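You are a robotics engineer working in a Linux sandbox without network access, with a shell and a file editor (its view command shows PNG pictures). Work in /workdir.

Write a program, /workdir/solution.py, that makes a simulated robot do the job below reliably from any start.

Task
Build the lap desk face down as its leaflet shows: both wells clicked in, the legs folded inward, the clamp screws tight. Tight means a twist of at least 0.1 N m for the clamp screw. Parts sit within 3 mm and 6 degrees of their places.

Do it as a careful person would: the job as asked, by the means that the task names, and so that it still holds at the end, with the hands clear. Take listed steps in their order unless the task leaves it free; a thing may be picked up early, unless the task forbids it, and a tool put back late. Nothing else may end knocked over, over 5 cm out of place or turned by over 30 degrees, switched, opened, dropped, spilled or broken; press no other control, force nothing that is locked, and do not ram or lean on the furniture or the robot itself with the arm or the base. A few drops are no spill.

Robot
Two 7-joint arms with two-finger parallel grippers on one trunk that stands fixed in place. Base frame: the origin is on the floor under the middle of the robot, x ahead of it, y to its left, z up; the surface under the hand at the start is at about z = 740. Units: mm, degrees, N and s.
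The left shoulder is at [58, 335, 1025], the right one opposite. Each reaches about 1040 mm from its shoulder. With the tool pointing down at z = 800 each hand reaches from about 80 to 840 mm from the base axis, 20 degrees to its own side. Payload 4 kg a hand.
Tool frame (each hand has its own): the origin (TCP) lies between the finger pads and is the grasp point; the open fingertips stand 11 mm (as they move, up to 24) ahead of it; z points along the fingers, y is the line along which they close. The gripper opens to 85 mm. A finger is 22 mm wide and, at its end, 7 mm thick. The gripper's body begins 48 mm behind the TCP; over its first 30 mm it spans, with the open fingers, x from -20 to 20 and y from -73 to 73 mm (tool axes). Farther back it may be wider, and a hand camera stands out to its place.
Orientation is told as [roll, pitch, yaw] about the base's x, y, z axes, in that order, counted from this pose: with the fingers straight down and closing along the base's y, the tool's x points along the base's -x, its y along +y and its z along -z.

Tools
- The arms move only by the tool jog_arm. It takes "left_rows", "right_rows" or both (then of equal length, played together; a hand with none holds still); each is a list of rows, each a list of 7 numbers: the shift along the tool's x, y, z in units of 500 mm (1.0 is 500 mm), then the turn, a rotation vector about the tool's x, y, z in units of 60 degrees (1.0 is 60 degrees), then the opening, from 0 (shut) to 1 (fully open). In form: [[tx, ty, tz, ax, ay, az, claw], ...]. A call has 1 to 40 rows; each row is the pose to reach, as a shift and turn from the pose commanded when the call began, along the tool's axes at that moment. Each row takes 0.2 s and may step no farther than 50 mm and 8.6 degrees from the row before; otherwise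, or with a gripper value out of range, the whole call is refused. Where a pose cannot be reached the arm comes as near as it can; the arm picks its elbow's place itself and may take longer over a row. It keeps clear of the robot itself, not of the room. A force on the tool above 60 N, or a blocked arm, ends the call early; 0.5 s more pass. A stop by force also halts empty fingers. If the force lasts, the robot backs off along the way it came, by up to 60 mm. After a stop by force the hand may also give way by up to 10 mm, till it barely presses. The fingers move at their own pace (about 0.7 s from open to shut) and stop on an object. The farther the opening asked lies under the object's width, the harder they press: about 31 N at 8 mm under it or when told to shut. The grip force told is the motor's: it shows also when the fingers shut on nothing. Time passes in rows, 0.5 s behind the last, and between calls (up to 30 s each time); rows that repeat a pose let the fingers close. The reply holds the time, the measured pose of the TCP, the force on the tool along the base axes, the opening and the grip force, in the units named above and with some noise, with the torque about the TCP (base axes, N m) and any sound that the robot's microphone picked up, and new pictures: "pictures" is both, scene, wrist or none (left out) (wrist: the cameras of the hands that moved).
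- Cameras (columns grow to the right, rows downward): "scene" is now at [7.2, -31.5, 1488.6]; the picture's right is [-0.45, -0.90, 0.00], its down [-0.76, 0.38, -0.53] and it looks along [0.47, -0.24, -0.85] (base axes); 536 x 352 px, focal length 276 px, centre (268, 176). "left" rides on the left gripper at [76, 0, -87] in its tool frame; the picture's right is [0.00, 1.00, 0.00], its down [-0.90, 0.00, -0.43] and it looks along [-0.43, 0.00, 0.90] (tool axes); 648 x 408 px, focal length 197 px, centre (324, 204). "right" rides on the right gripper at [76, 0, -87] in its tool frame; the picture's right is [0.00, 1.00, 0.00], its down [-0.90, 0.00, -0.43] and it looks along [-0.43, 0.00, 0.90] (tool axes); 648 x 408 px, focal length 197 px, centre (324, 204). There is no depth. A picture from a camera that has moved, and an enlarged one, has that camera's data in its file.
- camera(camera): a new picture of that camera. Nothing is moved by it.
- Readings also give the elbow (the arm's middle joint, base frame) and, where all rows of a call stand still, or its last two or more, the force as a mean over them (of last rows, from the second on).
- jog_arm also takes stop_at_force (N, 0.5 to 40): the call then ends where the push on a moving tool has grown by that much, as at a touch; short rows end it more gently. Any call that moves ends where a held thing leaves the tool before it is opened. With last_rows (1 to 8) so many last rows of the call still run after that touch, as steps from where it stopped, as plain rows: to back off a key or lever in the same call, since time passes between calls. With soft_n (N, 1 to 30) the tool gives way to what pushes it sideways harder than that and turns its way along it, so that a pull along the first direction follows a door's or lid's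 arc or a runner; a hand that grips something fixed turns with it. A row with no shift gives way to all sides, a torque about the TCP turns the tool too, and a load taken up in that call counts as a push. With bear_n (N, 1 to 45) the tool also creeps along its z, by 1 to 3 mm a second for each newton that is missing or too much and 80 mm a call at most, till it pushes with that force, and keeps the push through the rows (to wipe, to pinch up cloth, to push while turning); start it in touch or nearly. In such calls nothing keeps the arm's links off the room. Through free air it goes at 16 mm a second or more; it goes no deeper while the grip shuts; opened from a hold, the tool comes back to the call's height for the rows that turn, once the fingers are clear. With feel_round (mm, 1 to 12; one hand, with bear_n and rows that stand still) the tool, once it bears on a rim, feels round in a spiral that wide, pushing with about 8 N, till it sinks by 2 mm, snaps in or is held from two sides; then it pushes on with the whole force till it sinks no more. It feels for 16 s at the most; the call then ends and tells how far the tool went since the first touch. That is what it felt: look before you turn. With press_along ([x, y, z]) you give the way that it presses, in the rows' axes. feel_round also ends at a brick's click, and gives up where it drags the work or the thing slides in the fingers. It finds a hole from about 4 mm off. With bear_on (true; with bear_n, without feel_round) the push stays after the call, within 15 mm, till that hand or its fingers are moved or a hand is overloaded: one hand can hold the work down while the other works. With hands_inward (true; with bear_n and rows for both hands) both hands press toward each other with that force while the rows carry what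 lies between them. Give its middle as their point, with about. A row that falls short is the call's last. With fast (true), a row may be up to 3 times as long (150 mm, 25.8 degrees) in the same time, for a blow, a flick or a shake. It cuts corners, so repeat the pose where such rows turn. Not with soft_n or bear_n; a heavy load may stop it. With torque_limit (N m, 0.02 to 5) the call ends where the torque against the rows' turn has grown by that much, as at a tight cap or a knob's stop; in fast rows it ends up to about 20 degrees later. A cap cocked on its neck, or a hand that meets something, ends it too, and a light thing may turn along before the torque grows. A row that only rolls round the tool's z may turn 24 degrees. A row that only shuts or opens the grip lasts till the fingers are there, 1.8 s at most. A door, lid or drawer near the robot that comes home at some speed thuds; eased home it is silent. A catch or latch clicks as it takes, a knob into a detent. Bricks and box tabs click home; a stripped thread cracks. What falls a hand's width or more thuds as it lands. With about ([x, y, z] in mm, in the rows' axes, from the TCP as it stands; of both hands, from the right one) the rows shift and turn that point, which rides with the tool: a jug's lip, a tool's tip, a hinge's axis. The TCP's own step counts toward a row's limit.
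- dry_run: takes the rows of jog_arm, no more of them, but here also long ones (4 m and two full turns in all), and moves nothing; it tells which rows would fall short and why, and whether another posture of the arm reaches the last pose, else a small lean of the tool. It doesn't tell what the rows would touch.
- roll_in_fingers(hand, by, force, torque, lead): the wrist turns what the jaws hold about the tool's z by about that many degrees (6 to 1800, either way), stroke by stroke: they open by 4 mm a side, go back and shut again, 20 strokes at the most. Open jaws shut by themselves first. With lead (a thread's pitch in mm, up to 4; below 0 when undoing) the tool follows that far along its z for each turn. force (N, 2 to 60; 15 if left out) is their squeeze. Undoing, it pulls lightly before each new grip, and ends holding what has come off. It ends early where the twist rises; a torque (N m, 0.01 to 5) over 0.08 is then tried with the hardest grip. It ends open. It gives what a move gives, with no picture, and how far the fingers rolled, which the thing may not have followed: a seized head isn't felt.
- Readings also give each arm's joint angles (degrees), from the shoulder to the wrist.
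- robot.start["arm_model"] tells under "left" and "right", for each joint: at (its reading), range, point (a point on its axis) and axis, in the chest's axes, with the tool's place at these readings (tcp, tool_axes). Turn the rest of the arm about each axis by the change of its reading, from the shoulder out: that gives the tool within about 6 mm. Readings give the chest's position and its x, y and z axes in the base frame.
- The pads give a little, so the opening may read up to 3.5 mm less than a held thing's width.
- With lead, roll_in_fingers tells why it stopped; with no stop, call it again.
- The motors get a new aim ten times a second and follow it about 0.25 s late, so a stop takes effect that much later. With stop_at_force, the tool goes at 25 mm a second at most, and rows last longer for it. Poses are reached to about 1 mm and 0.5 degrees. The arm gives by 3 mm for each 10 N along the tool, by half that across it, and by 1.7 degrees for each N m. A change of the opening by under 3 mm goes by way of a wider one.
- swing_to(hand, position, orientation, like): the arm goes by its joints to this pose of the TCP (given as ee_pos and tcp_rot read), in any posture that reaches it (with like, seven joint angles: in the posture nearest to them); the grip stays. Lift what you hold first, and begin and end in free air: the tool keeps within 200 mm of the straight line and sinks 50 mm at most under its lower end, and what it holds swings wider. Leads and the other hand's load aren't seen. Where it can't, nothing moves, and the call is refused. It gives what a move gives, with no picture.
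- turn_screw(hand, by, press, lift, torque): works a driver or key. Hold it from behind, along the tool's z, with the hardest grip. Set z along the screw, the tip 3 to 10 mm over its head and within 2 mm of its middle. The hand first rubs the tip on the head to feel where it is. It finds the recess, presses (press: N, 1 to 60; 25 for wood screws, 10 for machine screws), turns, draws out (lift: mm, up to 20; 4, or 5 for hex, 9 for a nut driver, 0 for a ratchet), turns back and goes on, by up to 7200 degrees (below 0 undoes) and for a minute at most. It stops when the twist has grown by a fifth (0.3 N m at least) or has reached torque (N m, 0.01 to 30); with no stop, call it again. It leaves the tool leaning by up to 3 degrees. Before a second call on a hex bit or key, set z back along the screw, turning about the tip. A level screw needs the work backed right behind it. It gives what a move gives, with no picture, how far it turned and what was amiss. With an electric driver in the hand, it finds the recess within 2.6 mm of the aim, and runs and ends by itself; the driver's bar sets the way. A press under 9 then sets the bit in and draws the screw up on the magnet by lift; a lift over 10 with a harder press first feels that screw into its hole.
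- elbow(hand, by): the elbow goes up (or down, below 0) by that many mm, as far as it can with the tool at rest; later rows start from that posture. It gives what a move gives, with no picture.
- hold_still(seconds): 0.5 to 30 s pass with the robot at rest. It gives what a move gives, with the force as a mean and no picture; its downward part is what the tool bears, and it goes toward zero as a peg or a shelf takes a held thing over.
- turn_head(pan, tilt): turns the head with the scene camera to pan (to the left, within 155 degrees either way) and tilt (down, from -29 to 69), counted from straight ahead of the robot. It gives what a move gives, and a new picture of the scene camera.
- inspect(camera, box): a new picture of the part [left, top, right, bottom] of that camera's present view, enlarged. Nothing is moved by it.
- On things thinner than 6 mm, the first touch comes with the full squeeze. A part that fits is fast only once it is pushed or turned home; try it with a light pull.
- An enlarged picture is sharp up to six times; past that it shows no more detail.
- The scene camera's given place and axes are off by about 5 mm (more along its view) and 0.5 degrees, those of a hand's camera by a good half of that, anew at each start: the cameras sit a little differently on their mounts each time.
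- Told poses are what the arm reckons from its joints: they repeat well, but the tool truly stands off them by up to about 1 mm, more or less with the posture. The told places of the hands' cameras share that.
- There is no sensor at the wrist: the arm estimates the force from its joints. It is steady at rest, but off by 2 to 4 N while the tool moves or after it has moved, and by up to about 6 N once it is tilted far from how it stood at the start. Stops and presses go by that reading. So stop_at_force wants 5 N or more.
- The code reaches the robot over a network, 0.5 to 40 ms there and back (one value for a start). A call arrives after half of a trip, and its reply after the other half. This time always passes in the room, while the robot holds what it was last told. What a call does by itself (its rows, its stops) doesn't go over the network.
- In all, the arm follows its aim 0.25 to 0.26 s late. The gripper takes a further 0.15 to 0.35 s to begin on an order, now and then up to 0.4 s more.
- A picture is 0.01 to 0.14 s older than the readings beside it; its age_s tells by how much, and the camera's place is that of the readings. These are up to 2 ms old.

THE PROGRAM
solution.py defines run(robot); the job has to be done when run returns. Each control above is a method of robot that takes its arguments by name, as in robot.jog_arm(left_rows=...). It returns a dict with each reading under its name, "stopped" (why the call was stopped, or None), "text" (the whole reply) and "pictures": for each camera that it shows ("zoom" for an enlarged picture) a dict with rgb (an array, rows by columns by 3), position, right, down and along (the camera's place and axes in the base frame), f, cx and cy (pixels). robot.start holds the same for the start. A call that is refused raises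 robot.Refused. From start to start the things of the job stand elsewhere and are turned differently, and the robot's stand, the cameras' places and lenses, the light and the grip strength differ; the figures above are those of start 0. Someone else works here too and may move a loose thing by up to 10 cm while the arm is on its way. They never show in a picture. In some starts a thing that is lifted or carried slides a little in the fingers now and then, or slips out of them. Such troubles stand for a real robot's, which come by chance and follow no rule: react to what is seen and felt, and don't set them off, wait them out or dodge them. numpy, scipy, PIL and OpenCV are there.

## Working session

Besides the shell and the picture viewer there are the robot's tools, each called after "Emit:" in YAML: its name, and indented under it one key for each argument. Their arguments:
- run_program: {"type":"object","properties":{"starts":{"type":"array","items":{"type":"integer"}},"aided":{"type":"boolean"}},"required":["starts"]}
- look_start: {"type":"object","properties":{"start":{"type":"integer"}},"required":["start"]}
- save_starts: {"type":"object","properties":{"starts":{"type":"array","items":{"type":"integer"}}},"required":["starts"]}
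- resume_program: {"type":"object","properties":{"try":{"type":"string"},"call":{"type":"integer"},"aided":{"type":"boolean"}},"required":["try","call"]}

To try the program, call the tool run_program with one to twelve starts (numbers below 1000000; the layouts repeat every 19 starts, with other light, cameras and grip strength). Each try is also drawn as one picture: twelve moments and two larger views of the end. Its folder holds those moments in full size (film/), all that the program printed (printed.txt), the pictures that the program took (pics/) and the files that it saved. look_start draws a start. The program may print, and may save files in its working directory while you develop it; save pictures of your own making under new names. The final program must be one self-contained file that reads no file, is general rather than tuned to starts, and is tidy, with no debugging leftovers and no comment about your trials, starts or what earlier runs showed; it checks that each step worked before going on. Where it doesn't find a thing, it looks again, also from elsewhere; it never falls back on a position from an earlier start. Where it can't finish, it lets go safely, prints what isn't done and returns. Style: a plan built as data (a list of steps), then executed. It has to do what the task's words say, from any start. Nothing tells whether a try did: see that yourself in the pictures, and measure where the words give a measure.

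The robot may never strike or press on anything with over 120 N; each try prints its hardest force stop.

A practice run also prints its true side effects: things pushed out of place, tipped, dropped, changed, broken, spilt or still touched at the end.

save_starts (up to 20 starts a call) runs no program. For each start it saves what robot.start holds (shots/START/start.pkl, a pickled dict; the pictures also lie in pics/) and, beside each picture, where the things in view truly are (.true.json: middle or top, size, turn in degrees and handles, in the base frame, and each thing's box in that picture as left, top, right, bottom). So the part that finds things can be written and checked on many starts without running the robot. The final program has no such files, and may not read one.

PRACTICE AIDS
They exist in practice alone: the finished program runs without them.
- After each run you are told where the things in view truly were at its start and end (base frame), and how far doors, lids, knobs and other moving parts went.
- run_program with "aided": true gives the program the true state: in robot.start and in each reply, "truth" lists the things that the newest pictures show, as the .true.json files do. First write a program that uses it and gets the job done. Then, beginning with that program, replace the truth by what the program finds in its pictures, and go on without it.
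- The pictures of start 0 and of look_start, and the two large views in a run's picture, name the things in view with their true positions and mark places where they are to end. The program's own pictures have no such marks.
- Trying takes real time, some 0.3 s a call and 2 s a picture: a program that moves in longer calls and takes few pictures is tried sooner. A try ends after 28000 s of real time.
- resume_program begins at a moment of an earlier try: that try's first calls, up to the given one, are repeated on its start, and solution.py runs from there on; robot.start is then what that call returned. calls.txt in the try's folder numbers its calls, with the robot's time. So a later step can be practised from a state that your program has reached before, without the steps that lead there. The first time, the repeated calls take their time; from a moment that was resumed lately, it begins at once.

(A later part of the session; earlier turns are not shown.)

Emit:
run_program:
  starts: [0]
  aided: true

```text
start 0: the program crashed; ended at 6 s after 4 calls; force stops 0; side effects: none; picture: runs/002_start0/film.png
truly, at the start (base frame, mm): desk board middle [336.0, -109.0, 755.0], turned -94.0 degrees; folding leg middle [335.0, -434.0, 745.0], turned -115.0 degrees; folding leg middle [612.0, -414.0, 745.0], turned -103.0 degrees; leg clamp middle [389.0, 153.0, 744.0], turned 158.0 degrees; leg clamp middle [522.0, -94.0, 744.0], turned -7.0 degrees; leg clamp middle [507.0, 103.0, 744.0], turned 104.0 degrees; leg clamp middle [611.0, 143.0, 744.0], turned -54.0 degrees; clamp screw middle [465.0, 117.0, 751.0], turned 125.0 degrees; clamp screw middle [663.0, -279.0, 751.0], turned -66.0 degrees; clamp screw middle [503.0, 0.0, 751.0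], turned 69.0 degrees; clamp screw middle [627.0, -212.0, 751.0], turned 61.0 degrees; pen well middle [535.0, -247.0, 753.0], turned 98.0 degrees; crayon well middle [536.0, -169.0, 752.0], turned -85.0 degrees; bangle middle [525.0, 250.0, 747.0], turned 130.0 degrees; bangle middle [520.0, 345.0, 747.0], turned -150.0 degrees; bangle middle [620.0, 250.0, 747.0], turned -173.0 degrees
truly, at the end (base frame, mm): desk board middle [336.0, -109.0, 755.0], turned -94.0 degrees; folding leg middle [335.0, -434.0, 745.0], turned -115.0 degrees; folding leg middle [612.0, -414.0, 745.0], turned -103.0 degrees; leg clamp middle [389.0, 153.0, 744.0], turned 158.0 degrees; leg clamp middle [522.0, -94.0, 744.0], turned -7.0 degrees; leg clamp middle [507.0, 103.0, 744.0], turned 104.0 degrees; leg clamp middle [611.0, 143.0, 744.0], turned -54.0 degrees; clamp screw middle [465.0, 117.0, 751.0], turned 125.0 degrees; clamp screw middle [663.0, -279.0, 751.0], turned -66.0 degrees; clamp screw middle [503.0, 0.0, 751.0], turned 69.0 degrees; clamp screw middle [627.0, -212.0, 751.0], turned 61.0 degrees; pen well middle [535.0, -247.0, 753.0], turned 98.0 degrees; crayon well middle [536.0, -169.0, 752.0], turned -85.0 degrees; carrying bar middle [500.0, 510.0, 746.0], turned -88.0 degrees; bangle middle [520.0, 345.0, 747.0], turned -150.0 degrees; granite base middle [605.0, 510.0, 802.0], turned -90.0 degrees
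t: 1.7
left_ee_pos: [530.8, 265.0, 1021.9]
left_tcp_rot: [0.0, -0.1, 0.0]
left_wrist_force: [0.2, 1.2, 0.9]
left_torque: [-0.21, 0.07, -0.1]
left_finger_gap: 85.2
left_finger_force: 0.1
left_joint angles: [-19.7, 30.8, -46.1, 79.3, 22.2, 79.1, 153.5]
left_elbow: [257.1, 407.9, 1388.1]
right_ee_pos: [470.8, -295.9, 1072.8]
right_tcp_rot: [-0.1, 1.4, 0.5]
right_wrist_force: [-0.3, 0.4, -1.0]
right_torque: [0.09, 0.04, 0.02]
right_finger_gap: 85.2
right_finger_force: 0.0
right_joint angles: [-39.9, 32.8, -77.0, 82.3, 31.1, 90.7, 145.4]
right_elbow: [224.1, -480.9, 1382.1]
the right upper arm leant on something, up to 33 N
chest position: [-0.0, 0.0, 1024.7]
chest axes: [[1.0, -0.0001, 0.0001], [0.0001, 1.0, -0.0002], [-0.0001, 0.0002, 1.0]]
head pan, tilt: [-26.5, 58.1]
stops so far: 1
stopped (right hand): the arm was blocked (upper arm on something outside); the commanded pose is now the measured one
t: 6.5
left_ee_pos: [350.3, 450.1, 1099.6]
left_tcp_rot: [-0.2, 0.2, -0.2]
left_wrist_force: [-1.0, -1.5, 1.1]
left_torque: [0.28, -0.14, -0.29]
left_finger_gap: 85.2
left_finger_force: 0.1
left_joint angles: [-82.7, 40.4, -112.1, 94.8, 37.4, 100.5, 152.7]
left_elbow: [80.0, 597.9, 1349.0]
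right_ee_pos: [470.7, -296.1, 1072.6]
right_tcp_rot: [-0.1, 1.4, 0.5]
right_wrist_force: [-1.1, -0.5, -1.3]
right_torque: [0.14, -0.03, 0.06]
right_finger_gap: 85.2
right_finger_force: 0.0
right_joint angles: [-39.9, 32.8, -77.0, 82.4, 31.2, 90.7, 145.4]
right_elbow: [224.1, -480.9, 1382.1]
the right upper arm leant on something, up to 8 N
chest position: [0.1, 0.0, 1024.7]
chest axes: [[1.0, 0.0, 0.0], [0.0, 1.0, -0.0003], [0.0, 0.0003, 1.0]]
head pan, tilt: [-12.1, 48.0]
stops so far: 1
Traceback (most recent call last):
  File "solution.py", line 21, in run
    z([790,-233,873],200,'leaf')
    ~^^^^^^^^^^^^^^^^^^^^^^^^^^^
  File "solution.py", line 19, in z
    print(name,q['rgb'].shape,{k:v for k,v in q.items() if k!='rgb'},r['t'])
                                                                     ~^^^^^
KeyError: 't'
```

View /workdir/runs/002_start0/film.png

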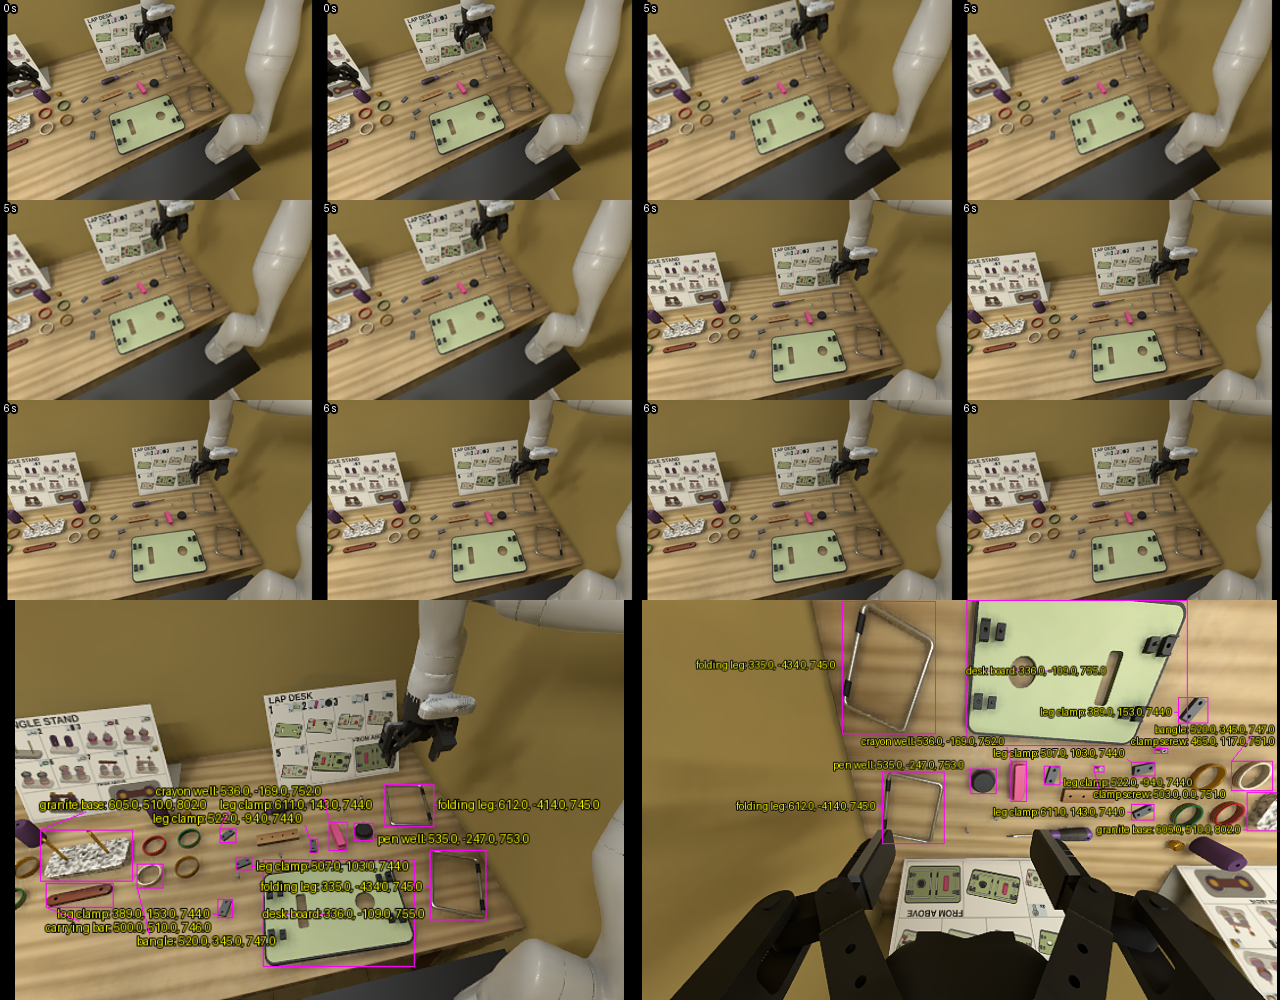

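```bash
cd /workdir; ls -R runs; cat runs/002_start0/calls.txt
```

```text
runs:
002_start0

runs/002_start0:
calls.txt
film
film.png
pics
printed.txt
solution.py

runs/002_start0/film:
00_0s.png
01_0s.png
02_5s.png
03_5s.png
04_5s.png
05_5s.png
06_6s.png
07_6s.png
08_6s.png
09_6s.png
10_6s.png
11_6s.png

runs/002_start0/pics:
000_left.json
000_left.png
000_right.json
000_right.png
000_scene.json
000_scene.png
004_scene.json
004_scene.png
005_zoom.json
005_zoom.png
1 1.7 s swing_to
2 5.3 s swing_to
3 6.5 s turn_head
4 6.5 s inspect
```

```bash
cd /workdir; cat > solution.py <<'E'
import numpy as np
from PIL import Image
def run(robot):
    s=robot.start
    r=robot.jog_arm(right_rows=[[0,0,-0.05*i,0,0,0,1] for i in range(1,6)])
    print(r['text'])
    r=robot.swing_to(hand='left',position=[450,350,1100],orientation=[0,0,0])
    r=robot.turn_head(pan=-12,tilt=48)
    print(r['text'])
    p=r['pictures']['scene']
    def px(P):
        d=np.array(P)-np.array(p['position'])
        z=d@np.array(p['along'])
        return p['cx']+p['f']*(d@np.array(p['right']))/z,p['cy']+p['f']*(d@np.array(p['down']))/z
    def z(P,w,name):
        u,v=px(P)
        r=robot.inspect(camera='scene',box=[int(u-w/2),int(v-w/3),int(u+w/2),int(v+w/3)])
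        q=r['pictures']['zoom']
        print(name,q['rgb'].shape,{k:v for k,v in q.items() if k!='rgb'},r['text'],r.keys())
        Image.fromarray(q['rgb']).save(name+'.png')
    z([790,-233,873],150,'leaf')
    z([820,-130,930],70,'leaf1')
    z([820,-330,930],70,'leaf2')
    z([740,-130,810],70,'leaf3')
    z([740,-330,810],70,'leaf4')
    z([336,-109,750],150,'board')
    z([336,-0,750],90,'board1')
    z([560,0,750],90,'parts1')
    z([560,-200,750],90,'parts2')
    z([600,-414,750],90,'leg')
E
```

```text
(no output)
```

Emit:
run_program:
  starts: [0]
  aided: true

```text
start 0: the program ran to its end; ended at 7 s after 13 calls; force stops 0; side effects: none; picture: runs/003_start0/film.png
truly, at the start (base frame, mm): desk board middle [336.0, -109.0, 755.0], turned -94.0 degrees; folding leg middle [335.0, -434.0, 745.0], turned -115.0 degrees; folding leg middle [612.0, -414.0, 745.0], turned -103.0 degrees; leg clamp middle [389.0, 153.0, 744.0], turned 158.0 degrees; leg clamp middle [522.0, -94.0, 744.0], turned -7.0 degrees; leg clamp middle [507.0, 103.0, 744.0], turned 104.0 degrees; leg clamp middle [611.0, 143.0, 744.0], turned -54.0 degrees; clamp screw middle [465.0, 117.0, 751.0], turned 125.0 degrees; clamp screw middle [663.0, -279.0, 751.0], turned -66.0 degrees; clamp screw middle [503.0, 0.0, 751.0], turned 69.0 degrees; clamp screw middle [627.0, -212.0, 751.0], turned 61.0 degrees; pen well middle [535.0, -247.0, 753.0], turned 98.0 degrees; crayon well middle [536.0, -169.0, 752.0], turned -85.0 degrees; bangle middle [525.0, 250.0, 747.0], turned 130.0 degrees; bangle middle [520.0, 345.0, 747.0], turned -150.0 degrees; bangle middle [620.0, 250.0, 747.0], turned -173.0 degrees
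truly, at the end (base frame, mm): desk board middle [336.0, -109.0, 755.0], turned -94.0 degrees; folding leg middle [335.0, -434.0, 745.0], turned -115.0 degrees; folding leg middle [612.0, -414.0, 745.0], turned -103.0 degrees; leg clamp middle [389.0, 153.0, 744.0], turned 158.0 degrees; leg clamp middle [522.0, -94.0, 744.0], turned -7.0 degrees; leg clamp middle [507.0, 103.0, 744.0], turned 104.0 degrees; leg clamp middle [611.0, 143.0, 744.0], turned -54.0 degrees; clamp screw middle [465.0, 117.0, 751.0], turned 125.0 degrees; clamp screw middle [663.0, -279.0, 751.0], turned -66.0 degrees; clamp screw middle [503.0, 0.0, 751.0], turned 69.0 degrees; clamp screw middle [627.0, -212.0, 751.0], turned 61.0 degrees; pen well middle [535.0, -247.0, 753.0], turned 98.0 degrees; crayon well middle [536.0, -169.0, 752.0], turned -85.0 degrees; bangle middle [520.0, 345.0, 747.0], turned -150.0 degrees; bangle middle [525.0, 250.0, 747.0], turned 130.0 degrees; bangle middle [615.0, 345.0, 747.0], turned 107.0 degrees
pped', 'text', '7.49 times; it has an f, cx and cy of its own', 'truth', 'pictures'])
leaf4 (352, 536, 3) {'position': array([  23.4,  -16.8, 1502. ]), 'right': array([-0.2075, -0.9782,  0.    ]), 'down': array([-0.7271,  0.1542, -0.669 ]), 'along': array([ 0.6544, -0.1388, -0.7433]), 'f': 2114.8, 'cx': -53.4, 'cy': 397.9, 'age_s': 0.101} 7.65 times; it has an f, cx and cy of its own dict_keys(['stopped', 'text', '7.65 times; it has an f, cx and cy of its own', 'truth', 'pictures'])
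board (352, 536, 3) {'position': array([  23.4,  -16.8, 1502. ]), 'right': array([-0.2075, -0.9782,  0.    ]), 'down': array([-0.7271,  0.1542, -0.669 ]), 'along': array([ 0.6544, -0.1388, -0.7433]), 'f': 972.8, 'cx': 236.3, 'cy': -151.4, 'age_s': 0.097} 3.52 times; it has an f, cx and cy of its own dict_keys(['stopped', 'text', '3.52 times; it has an f, cx and cy of its own', 'truth', 'pictures'])
board1 (352, 536, 3) {'position': array([  23.4,  -16.8, 1502. ]), 'right': array([-0.2075, -0.9782,  0.    ]), 'down': array([-0.7271,  0.1542, -0.669 ]), 'along': array([ 0.6544, -0.1388, -0.7433]), 'f': 1621.3, 'cx': 444.0, 'cy': -416.5, 'age_s': 0.103} 5.87 times; it has an f, cx and cy of its own dict_keys(['stopped', 'text', '5.87 times; it has an f, cx and cy of its own', 'truth', 'pictures'])
parts1 (352, 536, 3) {'position': array([  23.4,  -16.8, 1502. ]), 'right': array([-0.2075, -0.9782,  0.    ]), 'down': array([-0.7271,  0.1542, -0.669 ]), 'along': array([ 0.6544, -0.1388, -0.7433]), 'f': 1621.3, 'cx': 496.8, 'cy': -29.3, 'age_s': 0.099} 5.87 times; it has an f, cx and cy of its own dict_keys(['stopped', 'text', '5.87 times; it has an f, cx and cy of its own', 'truth', 'pictures'])
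parts2 (352, 536, 3) {'position': array([  23.4,  -16.8, 1502. ]), 'right': array([-0.2075, -0.9782,  0.    ]), 'down': array([-0.7271,  0.1542, -0.669 ]), 'along': array([ 0.6544, -0.1388, -0.7433]), 'f': 1621.3, 'cx': 150.7, 'cy': 35.2, 'age_s': 0.105} 5.87 times; it has an f, cx and cy of its own dict_keys(['stopped', 'text', '5.87 times; it has an f, cx and cy of its own', 'truth', 'pictures'])
leg (352, 536, 3) {'position': array([  23.4,  -16.8, 1502. ]), 'right': array([-0.2075, -0.9782,  0.    ]), 'down': array([-0.7271,  0.1542, -0.669 ]), 'along': array([ 0.6544, -0.1388, -0.7433]), 'f': 1621.3, 'cx': -166.1, 'cy': 140.8, 'age_s': 0.111} 5.87 times; it has an f, cx and cy of its own dict_keys(['stopped', 'text', '5.87 times; it has an f, cx and cy of its own', 'truth', 'pictures'])
```

```bash
cd /workdir; cat > mont.py <<'E'
import sys
from PIL import Image
def mont(files,out,cols=3,scale=1.0):
    ims=[Image.open(f).convert('RGB') if isinstance(f,str) else Image.fromarray(f) for f in files]
    ims=[i.resize((int(i.width*scale),int(i.height*scale)),Image.LANCZOS) for i in ims]
    w=max(i.width for i in ims);h=max(i.height for i in ims)
    W=Image.new('RGB',(w*cols,h*((len(ims)+cols-1)//cols)))
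    for k,i in enumerate(ims): W.paste(i,(k%cols*w,k//cols*h))
    W.save(out)
if __name__=='__main__':
    mont(sys.argv[4:],sys.argv[1],int(sys.argv[2]),float(sys.argv[3]))
E
R=runs/003_start0; python3 mont.py v/a.png 2 1.5 $R/leaf[1-4].png; python3 mont.py v/b.png 3 1 $R/leaf.png $R/board.png $R/board1.png $R/parts*.png $R/leg.png
```

```text
(no output)
```

View /workdir/v/a.png

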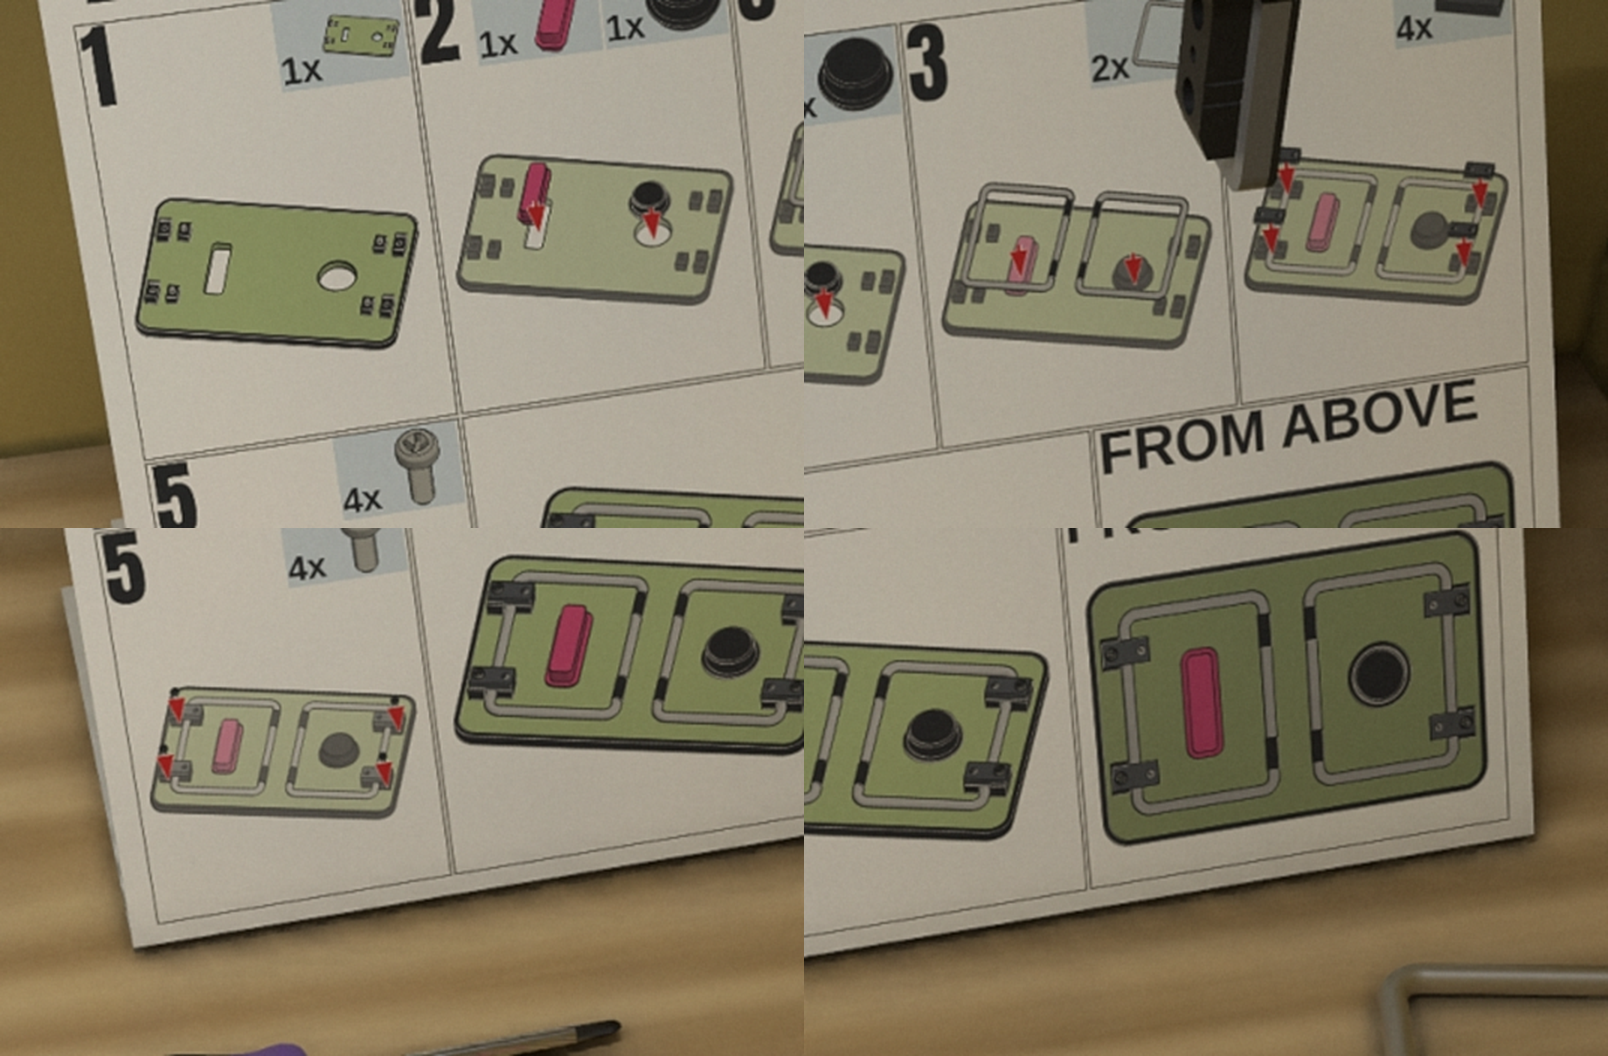

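View /workdir/v/b.png

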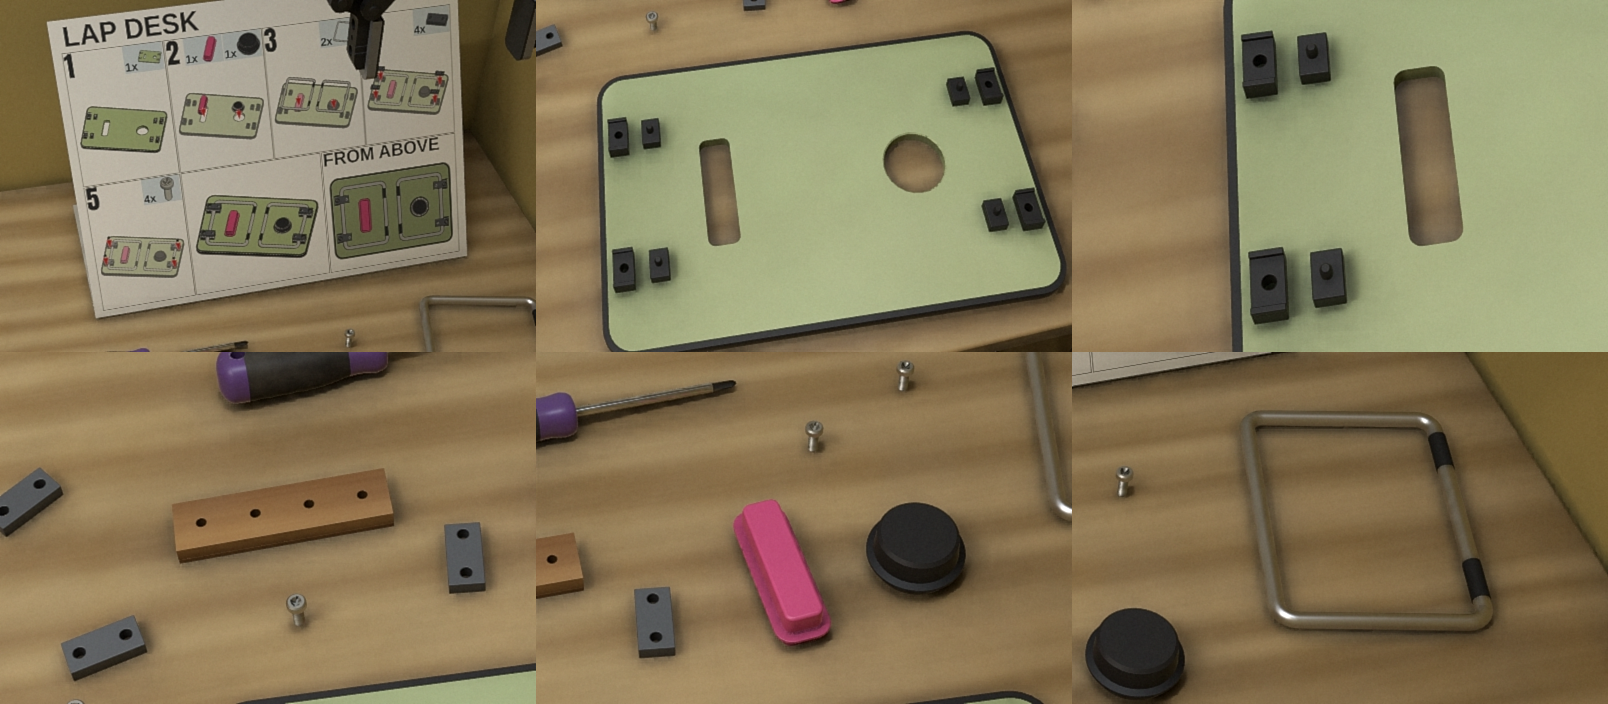

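```bash
cd /workdir; cat > /tmp/a.py <<'E'
import pickle,numpy as np,cv2
from mont import mont
ims=[]
for s in range(19):
    st=pickle.load(open(f'shots/{s}/start.pkl','rb'))
    print(s,st['right_elbow'],st['right_joint angles'],st['right_tcp_rot'],st['left_elbow'],st['left_tcp_rot'],[st['pictures'][c]['f'] for c in ('scene','left','right')])
    p=st['pictures']['scene']
    X,Y=np.meshgrid(np.arange(1000,100,-2.5),np.arange(500,-650,-2.5),indexing='ij')
    d=np.stack([X,Y,0*X+740],-1)-p['position']
    z=d@p['along'];u=p['cx']+p['f']*(d@p['right'])/z-.5;v=p['cy']+p['f']*(d@p['down'])/z-.5
    im=cv2.remap(p['rgb'],u.astype('f4'),v.astype('f4'),cv2.INTER_CUBIC)
    for y in (-450,-500,-550): cv2.line(im,(int((500-y)/2.5),300),(int((500-y)/2.5),360),(255,0,0),1);cv2.line(im,(int((500-y)/2.5),0),(int((500-y)/2.5),120),(255,0,0),1)
    cv2.putText(im,str(s),(5,20),0,.7,(255,255,255),2)
    ims.append(im)
mont(ims[:12],'v/a.png',4)
mont(ims[12:],'v/b.png',4)
E
PYTHONPATH=. python3 /tmp/a.py
```

```text
Traceback (most recent call last):
  File "/tmp/a.py", line 1, in <module>
    import pickle,numpy as np,cv2
ModuleNotFoundError: No module named 'cv2'
```

View /workdir/v/a.png

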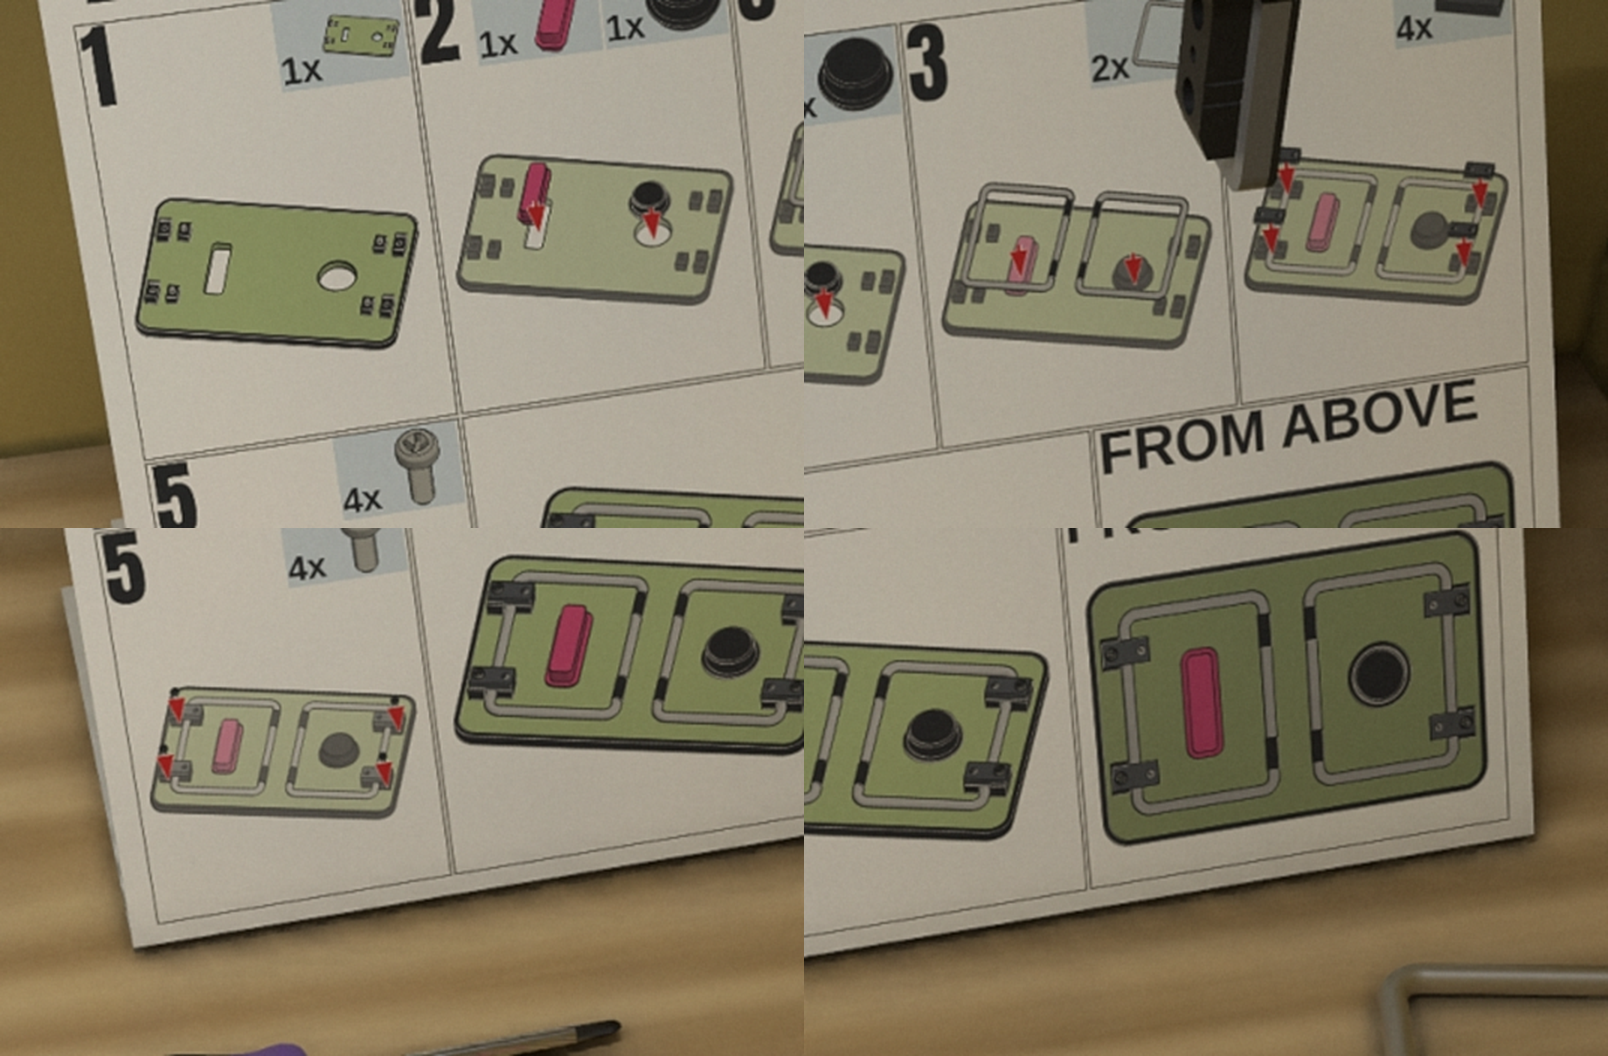

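```bash
cd /workdir; echo $PYTHONPATH; cp /tmp/a.py t.py; python3 t.py
```

```text
0 [246.0, -438.0, 1387.0] [-27.6, 31.5, -68.3, 79.3, 29.0, 88.1, 141.6] [0.1, -0.1, 0.0] [257.1, 407.9, 1388.1] [0.0, 0.0, 0.0] [276.4, 197.4, 197.4]
1 [264.0, -403.0, 1385.2] [-17.6, 31.8, -55.7, 82.0, 26.2, 79.8, 141.5] [0.0, 0.0, 0.1] [275.0, 367.0, 1385.0] [0.0, -0.1, 0.1] [212.2, 197.4, 197.4]
2 [256.1, -419.9, 1387.1] [-22.6, 31.4, -48.1, 86.3, 23.8, 73.0, 151.8] [0.1, 0.0, 0.1] [244.9, 363.2, 1401.0] [0.0, 0.0, 0.0] [268.7, 197.4, 197.4]
3 [198.9, -391.0, 1417.0] [-21.2, 21.8, -42.7, 90.0, 15.2, 74.2, 156.5] [0.0, 0.0, 0.1] [267.2, 444.1, 1372.9] [0.0, -0.1, 0.1] [274.3, 197.4, 197.4]
4 [226.9, -415.0, 1402.1] [-24.4, 27.1, -56.8, 82.3, 22.5, 82.6, 147.6] [0.1, 0.0, -0.1] [237.9, 355.9, 1405.1] [0.1, -0.1, 0.2] [275.8, 197.4, 197.4]
5 [281.2, -332.1, 1383.1] [1.1, 32.2, -34.8, 77.9, 18.4, 75.5, 143.7] [-0.1, -0.1, 0.1] [200.1, 382.7, 1418.0] [0.0, 0.0, 0.1] [213.1, 197.4, 197.4]
6 [282.8, -269.0, 1377.0] [17.3, 32.5, 53.8, 79.8, -26.1, 80.5, -143.6] [0.0, -0.1, 0.1] [289.9, 323.3, 1377.1] [0.0, 0.0, -0.1] [259.3, 197.4, 197.4]
7 [280.0, -209.1, 1362.1] [30.5, 35.9, 53.1, 78.6, -28.5, 79.3, -157.6] [0.0, 0.0, 0.0] [249.1, 382.0, 1396.8] [0.0, 0.0, 0.0] [271.4, 197.4, 197.4]
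8 [221.0, -419.0, 1403.0] [-26.5, 26.6, -54.7, 89.6, 22.2, 75.4, 149.0] [0.0, 0.0, 0.0] [271.9, 359.1, 1387.0] [0.0, 0.0, 0.0] [235.3, 197.4, 197.4]
9 [218.9, -418.1, 1403.9] [-26.4, 26.4, -55.1, 88.2, 22.0, 76.9, 149.1] [0.0, 0.0, 0.0] [250.8, 354.9, 1399.1] [0.0, 0.1, -0.1] [230.0, 197.4, 197.4]
10 [259.9, -210.0, 1374.8] [33.1, 32.9, 55.1, 87.0, -27.5, 74.5, -154.8] [0.0, 0.0, 0.1] [281.0, 353.0, 1382.1] [0.0, 0.0, 0.1] [213.0, 197.4, 197.4]
11 [185.0, -383.8, 1423.0] [-19.8, 19.6, -58.8, 86.2, 16.8, 83.6, 140.6] [0.1, 0.0, 0.0] [204.1, 316.0, 1419.8] [-0.1, -0.1, 0.0] [256.1, 197.4, 197.4]
12 [266.9, -388.9, 1386.8] [-14.0, 31.4, -51.0, 81.6, 24.4, 78.4, 142.1] [0.1, -0.1, -0.1] [186.9, 343.0, 1425.9] [0.0, 0.0, 0.0] [249.8, 197.4, 197.4]
13 [222.8, -418.1, 1402.9] [-26.1, 26.7, -45.1, 82.7, 19.0, 78.4, 160.3] [0.0, 0.0, 0.0] [277.1, 348.0, 1385.1] [0.0, 0.0, 0.1] [223.5, 197.4, 197.4]
14 [175.9, -358.0, 1428.0] [-10.1, 17.0, -45.2, 85.1, 12.1, 82.9, 144.6] [0.0, 0.0, -0.1] [273.9, 352.9, 1387.0] [0.0, 0.0, 0.0] [207.5, 197.4, 197.4]
15 [175.9, -430.1, 1416.8] [-37.4, 22.1, -58.5, 92.8, 19.2, 76.0, 156.1] [0.0, 0.0, 0.0] [209.1, 290.2, 1416.0] [0.0, 0.0, 0.0] [251.8, 197.4, 197.4]
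16 [263.8, -418.0, 1381.9] [-21.6, 32.3, -39.6, 82.1, 20.8, 73.0, 160.2] [0.1, 0.0, -0.1] [241.0, 363.9, 1402.9] [0.0, 0.0, 0.1] [216.4, 197.4, 197.4]
17 [226.0, -241.0, 1401.1] [30.5, 25.9, 54.7, 86.4, -21.3, 78.6, -154.4] [0.0, -0.1, 0.0] [212.0, 294.0, 1416.0] [-0.1, 0.1, 0.2] [248.7, 197.4, 197.4]
18 [208.1, -445.8, 1401.0] [-35.6, 27.3, -58.6, 85.2, 23.4, 80.5, 156.0] [0.1, -0.1, -0.1] [209.2, 299.1, 1416.9] [0.0, 0.0, 0.0] [240.0, 197.4, 197.4]
```

View /workdir/v/a.png

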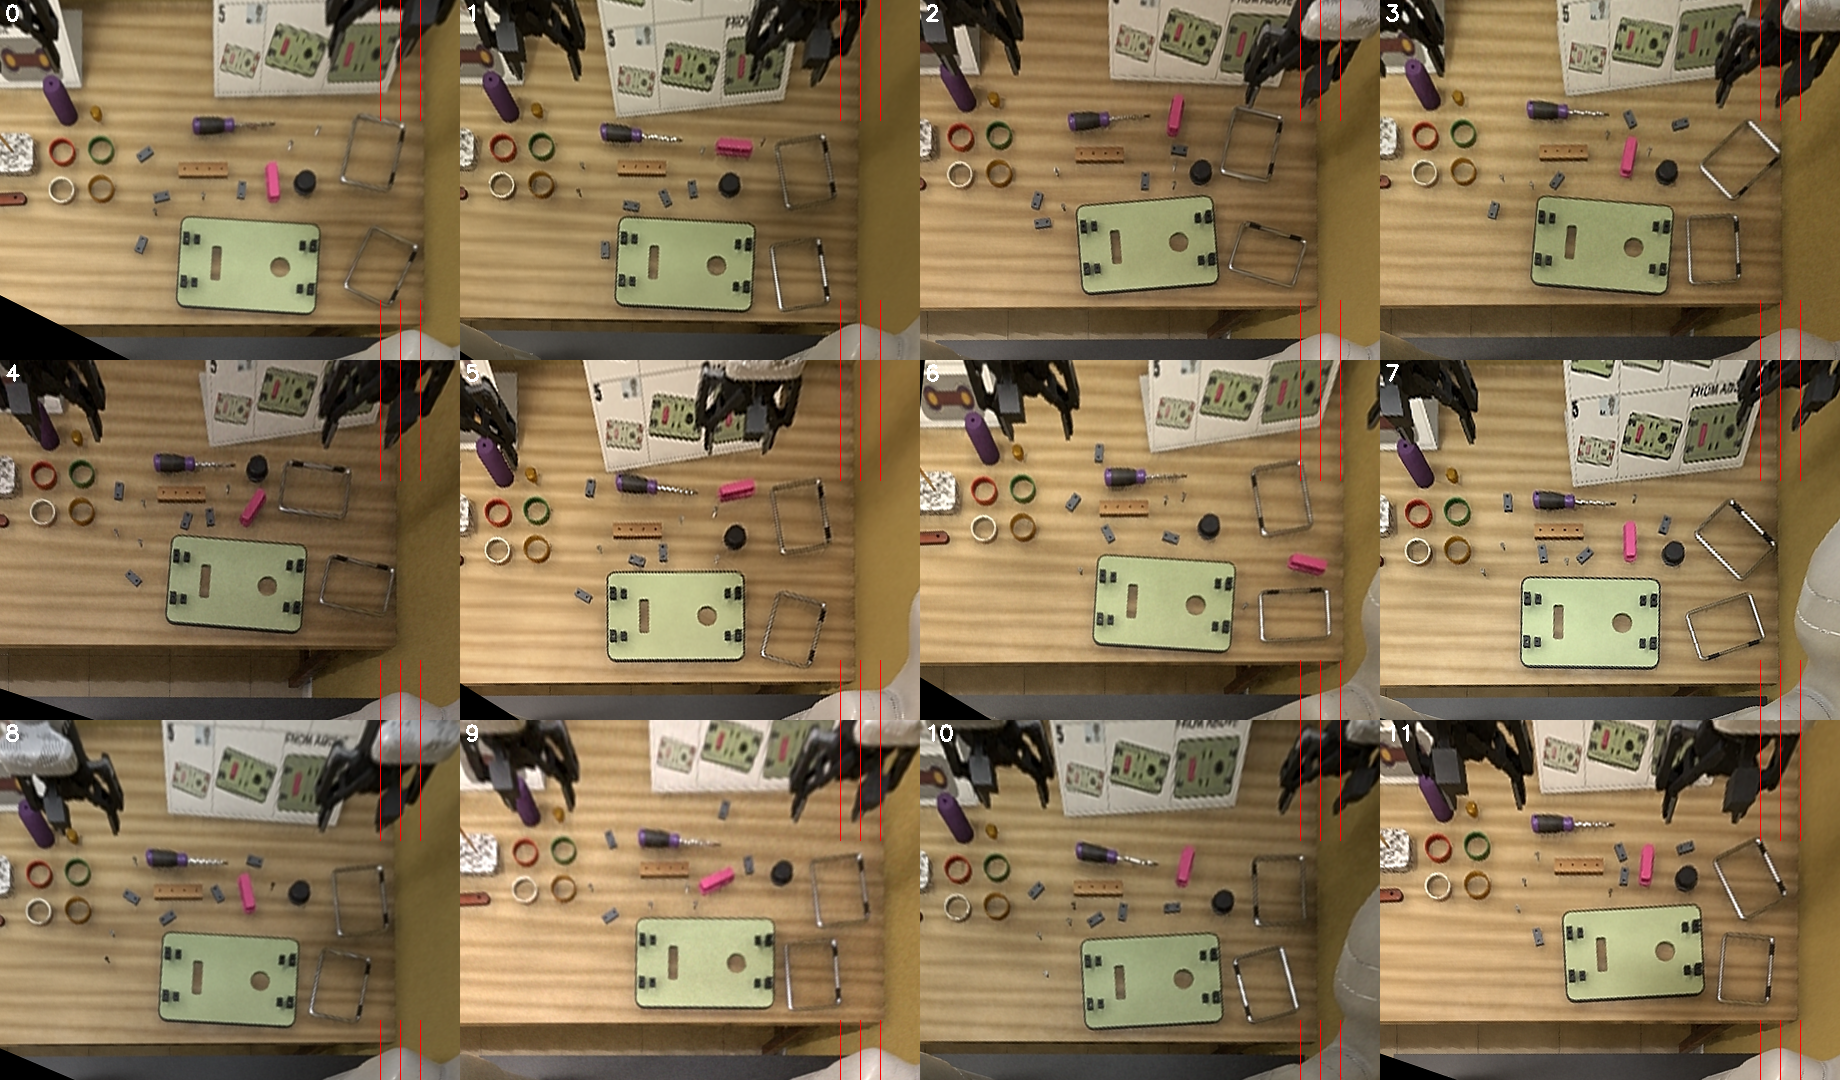

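```bash
cd /workdir; mkdir -p dev
cat > dev/m0.py <<'E'
import numpy as np, cv2, pickle, time
from scipy.spatial.transform import Rotation as Rot
DOWN=np.diag([-1.,1.,-1.])
def rot(yaw,roll=0,pitch=0): return Rot.from_euler('xyz',[roll,pitch,yaw],degrees=True).as_matrix()@DOWN
def wrap(a,p=360): return (a+p/2)%p-p/2
class Arm:
    def __init__(s,robot,name,W):
        s.robot,s.name,s.W=robot,name,W
        m=robot.start['arm_model'][name]
        s.at=np.array(m['at']);s.range=np.array(m['range']);s.point=np.array(m['point']);s.axis=np.array(m['axis'])
        s.axis/=np.linalg.norm(s.axis,axis=1)[:,None]
        s.tcp=np.array(m['tcp']);s.R0=np.array(m['tool_axes']).T
        s.chest=np.array(robot.start['chest position'])
        s.claw=min(1,s.gap/85)
    def fk(s,q):
        R=np.eye(3);t=s.chest.copy();P=[];A=[]
        Rs=Rot.from_rotvec(s.axis*np.radians(q-s.at)[:,None]).as_matrix()
        for i in range(7):
            P.append(R@s.point[i]+t);A.append(R@s.axis[i])
            t=t+R@(s.point[i]-Rs[i]@s.point[i]);R=R@Rs[i]
        return R@s.tcp+t,R@s.R0,np.array(P),np.array(A)
    def ik(s,p,R,q,q3):
        q=np.array(q,float);q[2]=q3;free=[0,1,3,4,5,6]
        for _ in range(60):
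            t,Q,P,A=s.fk(q)
            e=np.r_[(p-t)/300,Rot.from_matrix(R@Q.T).as_rotvec()]
            if np.abs(e).max()<1e-4: break
            J=np.r_[np.cross(A,t-P).T/300,A.T][:,free]
            d=np.linalg.solve(J.T@J+1e-4*np.eye(6),J.T@e)
            q[free]+=np.degrees(d*min(1,.3/np.abs(d).max()))
        return wrap(q),np.abs(e).max()
    def g(s,k): return s.W['r'][s.name+'_'+k]
    pos=property(lambda s:np.array(s.g('ee_pos')))
    R=property(lambda s:Rot.from_euler('xyz',s.g('tcp_rot'),degrees=True).as_matrix()@DOWN)
    yaw=property(lambda s:s.g('tcp_rot')[2])
    q=property(lambda s:np.array(s.g('joint angles')))
    gap=property(lambda s:s.g('finger_gap'))
    def took(s,r,tag=''):
        s.W['r']=r
        known=('t:','left_','right_','chest','head pan')
        extra=[l for l in r['text'].split('\n') if not l.startswith(known)]
        print(f"{r['t']:.1f} {s.name[0]} {tag} p{s.g('ee_pos')} r{s.g('tcp_rot')} F{s.g('wrist_force')} T{s.g('torque')} g{s.gap}/{s.g('finger_force')}",(f"q{s.g('joint angles')} e{s.g('elbow')}" if s.W.get('q') else ''),*extra)
        return r
    def jog(s,rows,tag='jog',**k):
        return s.took(s.robot.jog_arm(**{s.name+'_rows':[[float(x) for x in r] for r in rows]},**k),tag)
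    def swing(s,p,yaw,q3):
        q,e=s.ik(np.array(p,float),rot(yaw),s.q,q3)
        return s.took(s.robot.swing_to(hand=s.name,position=[float(x) for x in p],orientation=[0,0,float(yaw)],like=[float(x) for x in q]),'swing')
    def move(s,p,yaw=None,gap=None,step=35,**k):
        p=np.array(p,float)
        if gap is not None: s.claw=gap/85
        if yaw is None: yaw=s.yaw
        sh=s.point[1]+s.chest
        az=lambda v:np.degrees(np.arctan2(v[1]-sh[1],v[0]-sh[0]))
        sg=np.sign(s.fk(s.q)[3][6][2])
        turn=wrap(yaw-s.yaw)
        q7=s.q[6]+sg*(turn-(az(p)-az(s.pos)))
        turn+=sg*(wrap(q7)-q7)
        p0,R0,y0=s.pos,s.R,s.yaw
        n=int(max(np.ceil(np.linalg.norm(p-p0)/step),np.ceil(abs(turn)/7.5),1))
        poses=[(p0+(p-p0)*i/n,rot(y0+turn*i/n)) for i in range(1,n+1)]
        while poses:
            part,poses=poses[:40],poses[40:]
            r=s.jog([np.r_[R0.T@(a-p0)/500,Rot.from_matrix(R0.T@B).as_rotvec(degrees=True)/60,s.claw] for a,B in part],'move',**k)
            if r['stopped']: break
            p0,R0=part[-1]
        return r
    def grip(s,gap):
        s.claw=gap/85
        return s.jog([[0]*6+[s.claw]]*2,'grip')
    def snap(s,name,P=None,w=108):
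        if P is None:
            c=s.robot.camera(camera=s.name);pic=c['pictures'][s.name]
        else:
            d=s.R.T@(np.array(P)-s.pos)-[76.5,0,-87]
            z=d@[-.43,0,.903];u=324+197.4*d[1]/z;v=204+197.4*(d@[-.903,0,-.43])/z
            h=w*408/648
            l=int(np.clip(u-w/2,0,648-w));t=int(np.clip(v-h/2,0,408-h))
            c=s.robot.inspect(camera=s.name,box=[l,t,l+w,t+int(h)]);pic=c['pictures']['zoom']
        pickle.dump(dict(pic,tcp=s.pos,R=s.R,gap=s.gap,truth=c.get('truth')),open(name+'.pkl','wb'))
        cv2.imwrite(name+'.png',pic['rgb'][...,::-1])
        return c
def setup(robot,q=False):
    W={'r':robot.start,'q':q}
    return Arm(robot,'left',W),Arm(robot,'right',W)
E
cat > dev/e.py <<'E'
def run(robot):
    L,R=setup(robot,True)
    L.swing([400,400,1050],-90,0)
    R.swing([480,-200,1000],0,0)
    R.move([400,-109,950],0); R.snap('b0')
    R.move([336,-109,900],-90); R.snap('b1')
    R.move([336,-109,900],-90); 
    R.move([336,-109,900],-90); 
    R.move([336,-109,900],180); R.snap('b2')
    R.move([336,-109,900],90); R.snap('b3')
    R.move([400,25,800],180); R.snap('k0');R.snap('k1',[400,25,762]);R.snap('k2',[400,25,762],216)
    R.move([400,25,800],-90); R.snap('k3',[400,25,762])
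    R.move([522,-94,800],-90); R.snap('c0',[522,-94,745]);R.snap('c1',[536,-169,750],216);R.snap('c2',[535,-247,750]);R.snap('c3')
    R.move([503,0,800],-90); R.snap('s0',[503,0,751]);R.snap('s1',[522,-94,745]);R.snap('s2',[536,-169,750])
    R.move([535,-247,820],-90); R.snap('w0',[535,-247,750]);R.snap('w1',[612,-414,745],216)
    R.move([600,-350,830],-90); R.snap('l0')
    R.move([335,-350,830],-90); R.snap('l1')
    R.move([300,-250,830],-90); R.snap('l2')
    R.move([300,100,830],-90)
    R.move([600,100,900],-90)
    R.move([500,-250,900],-90)
E
cat dev/m0.py dev/e.py > solution.py
```

```text
(no output)
```

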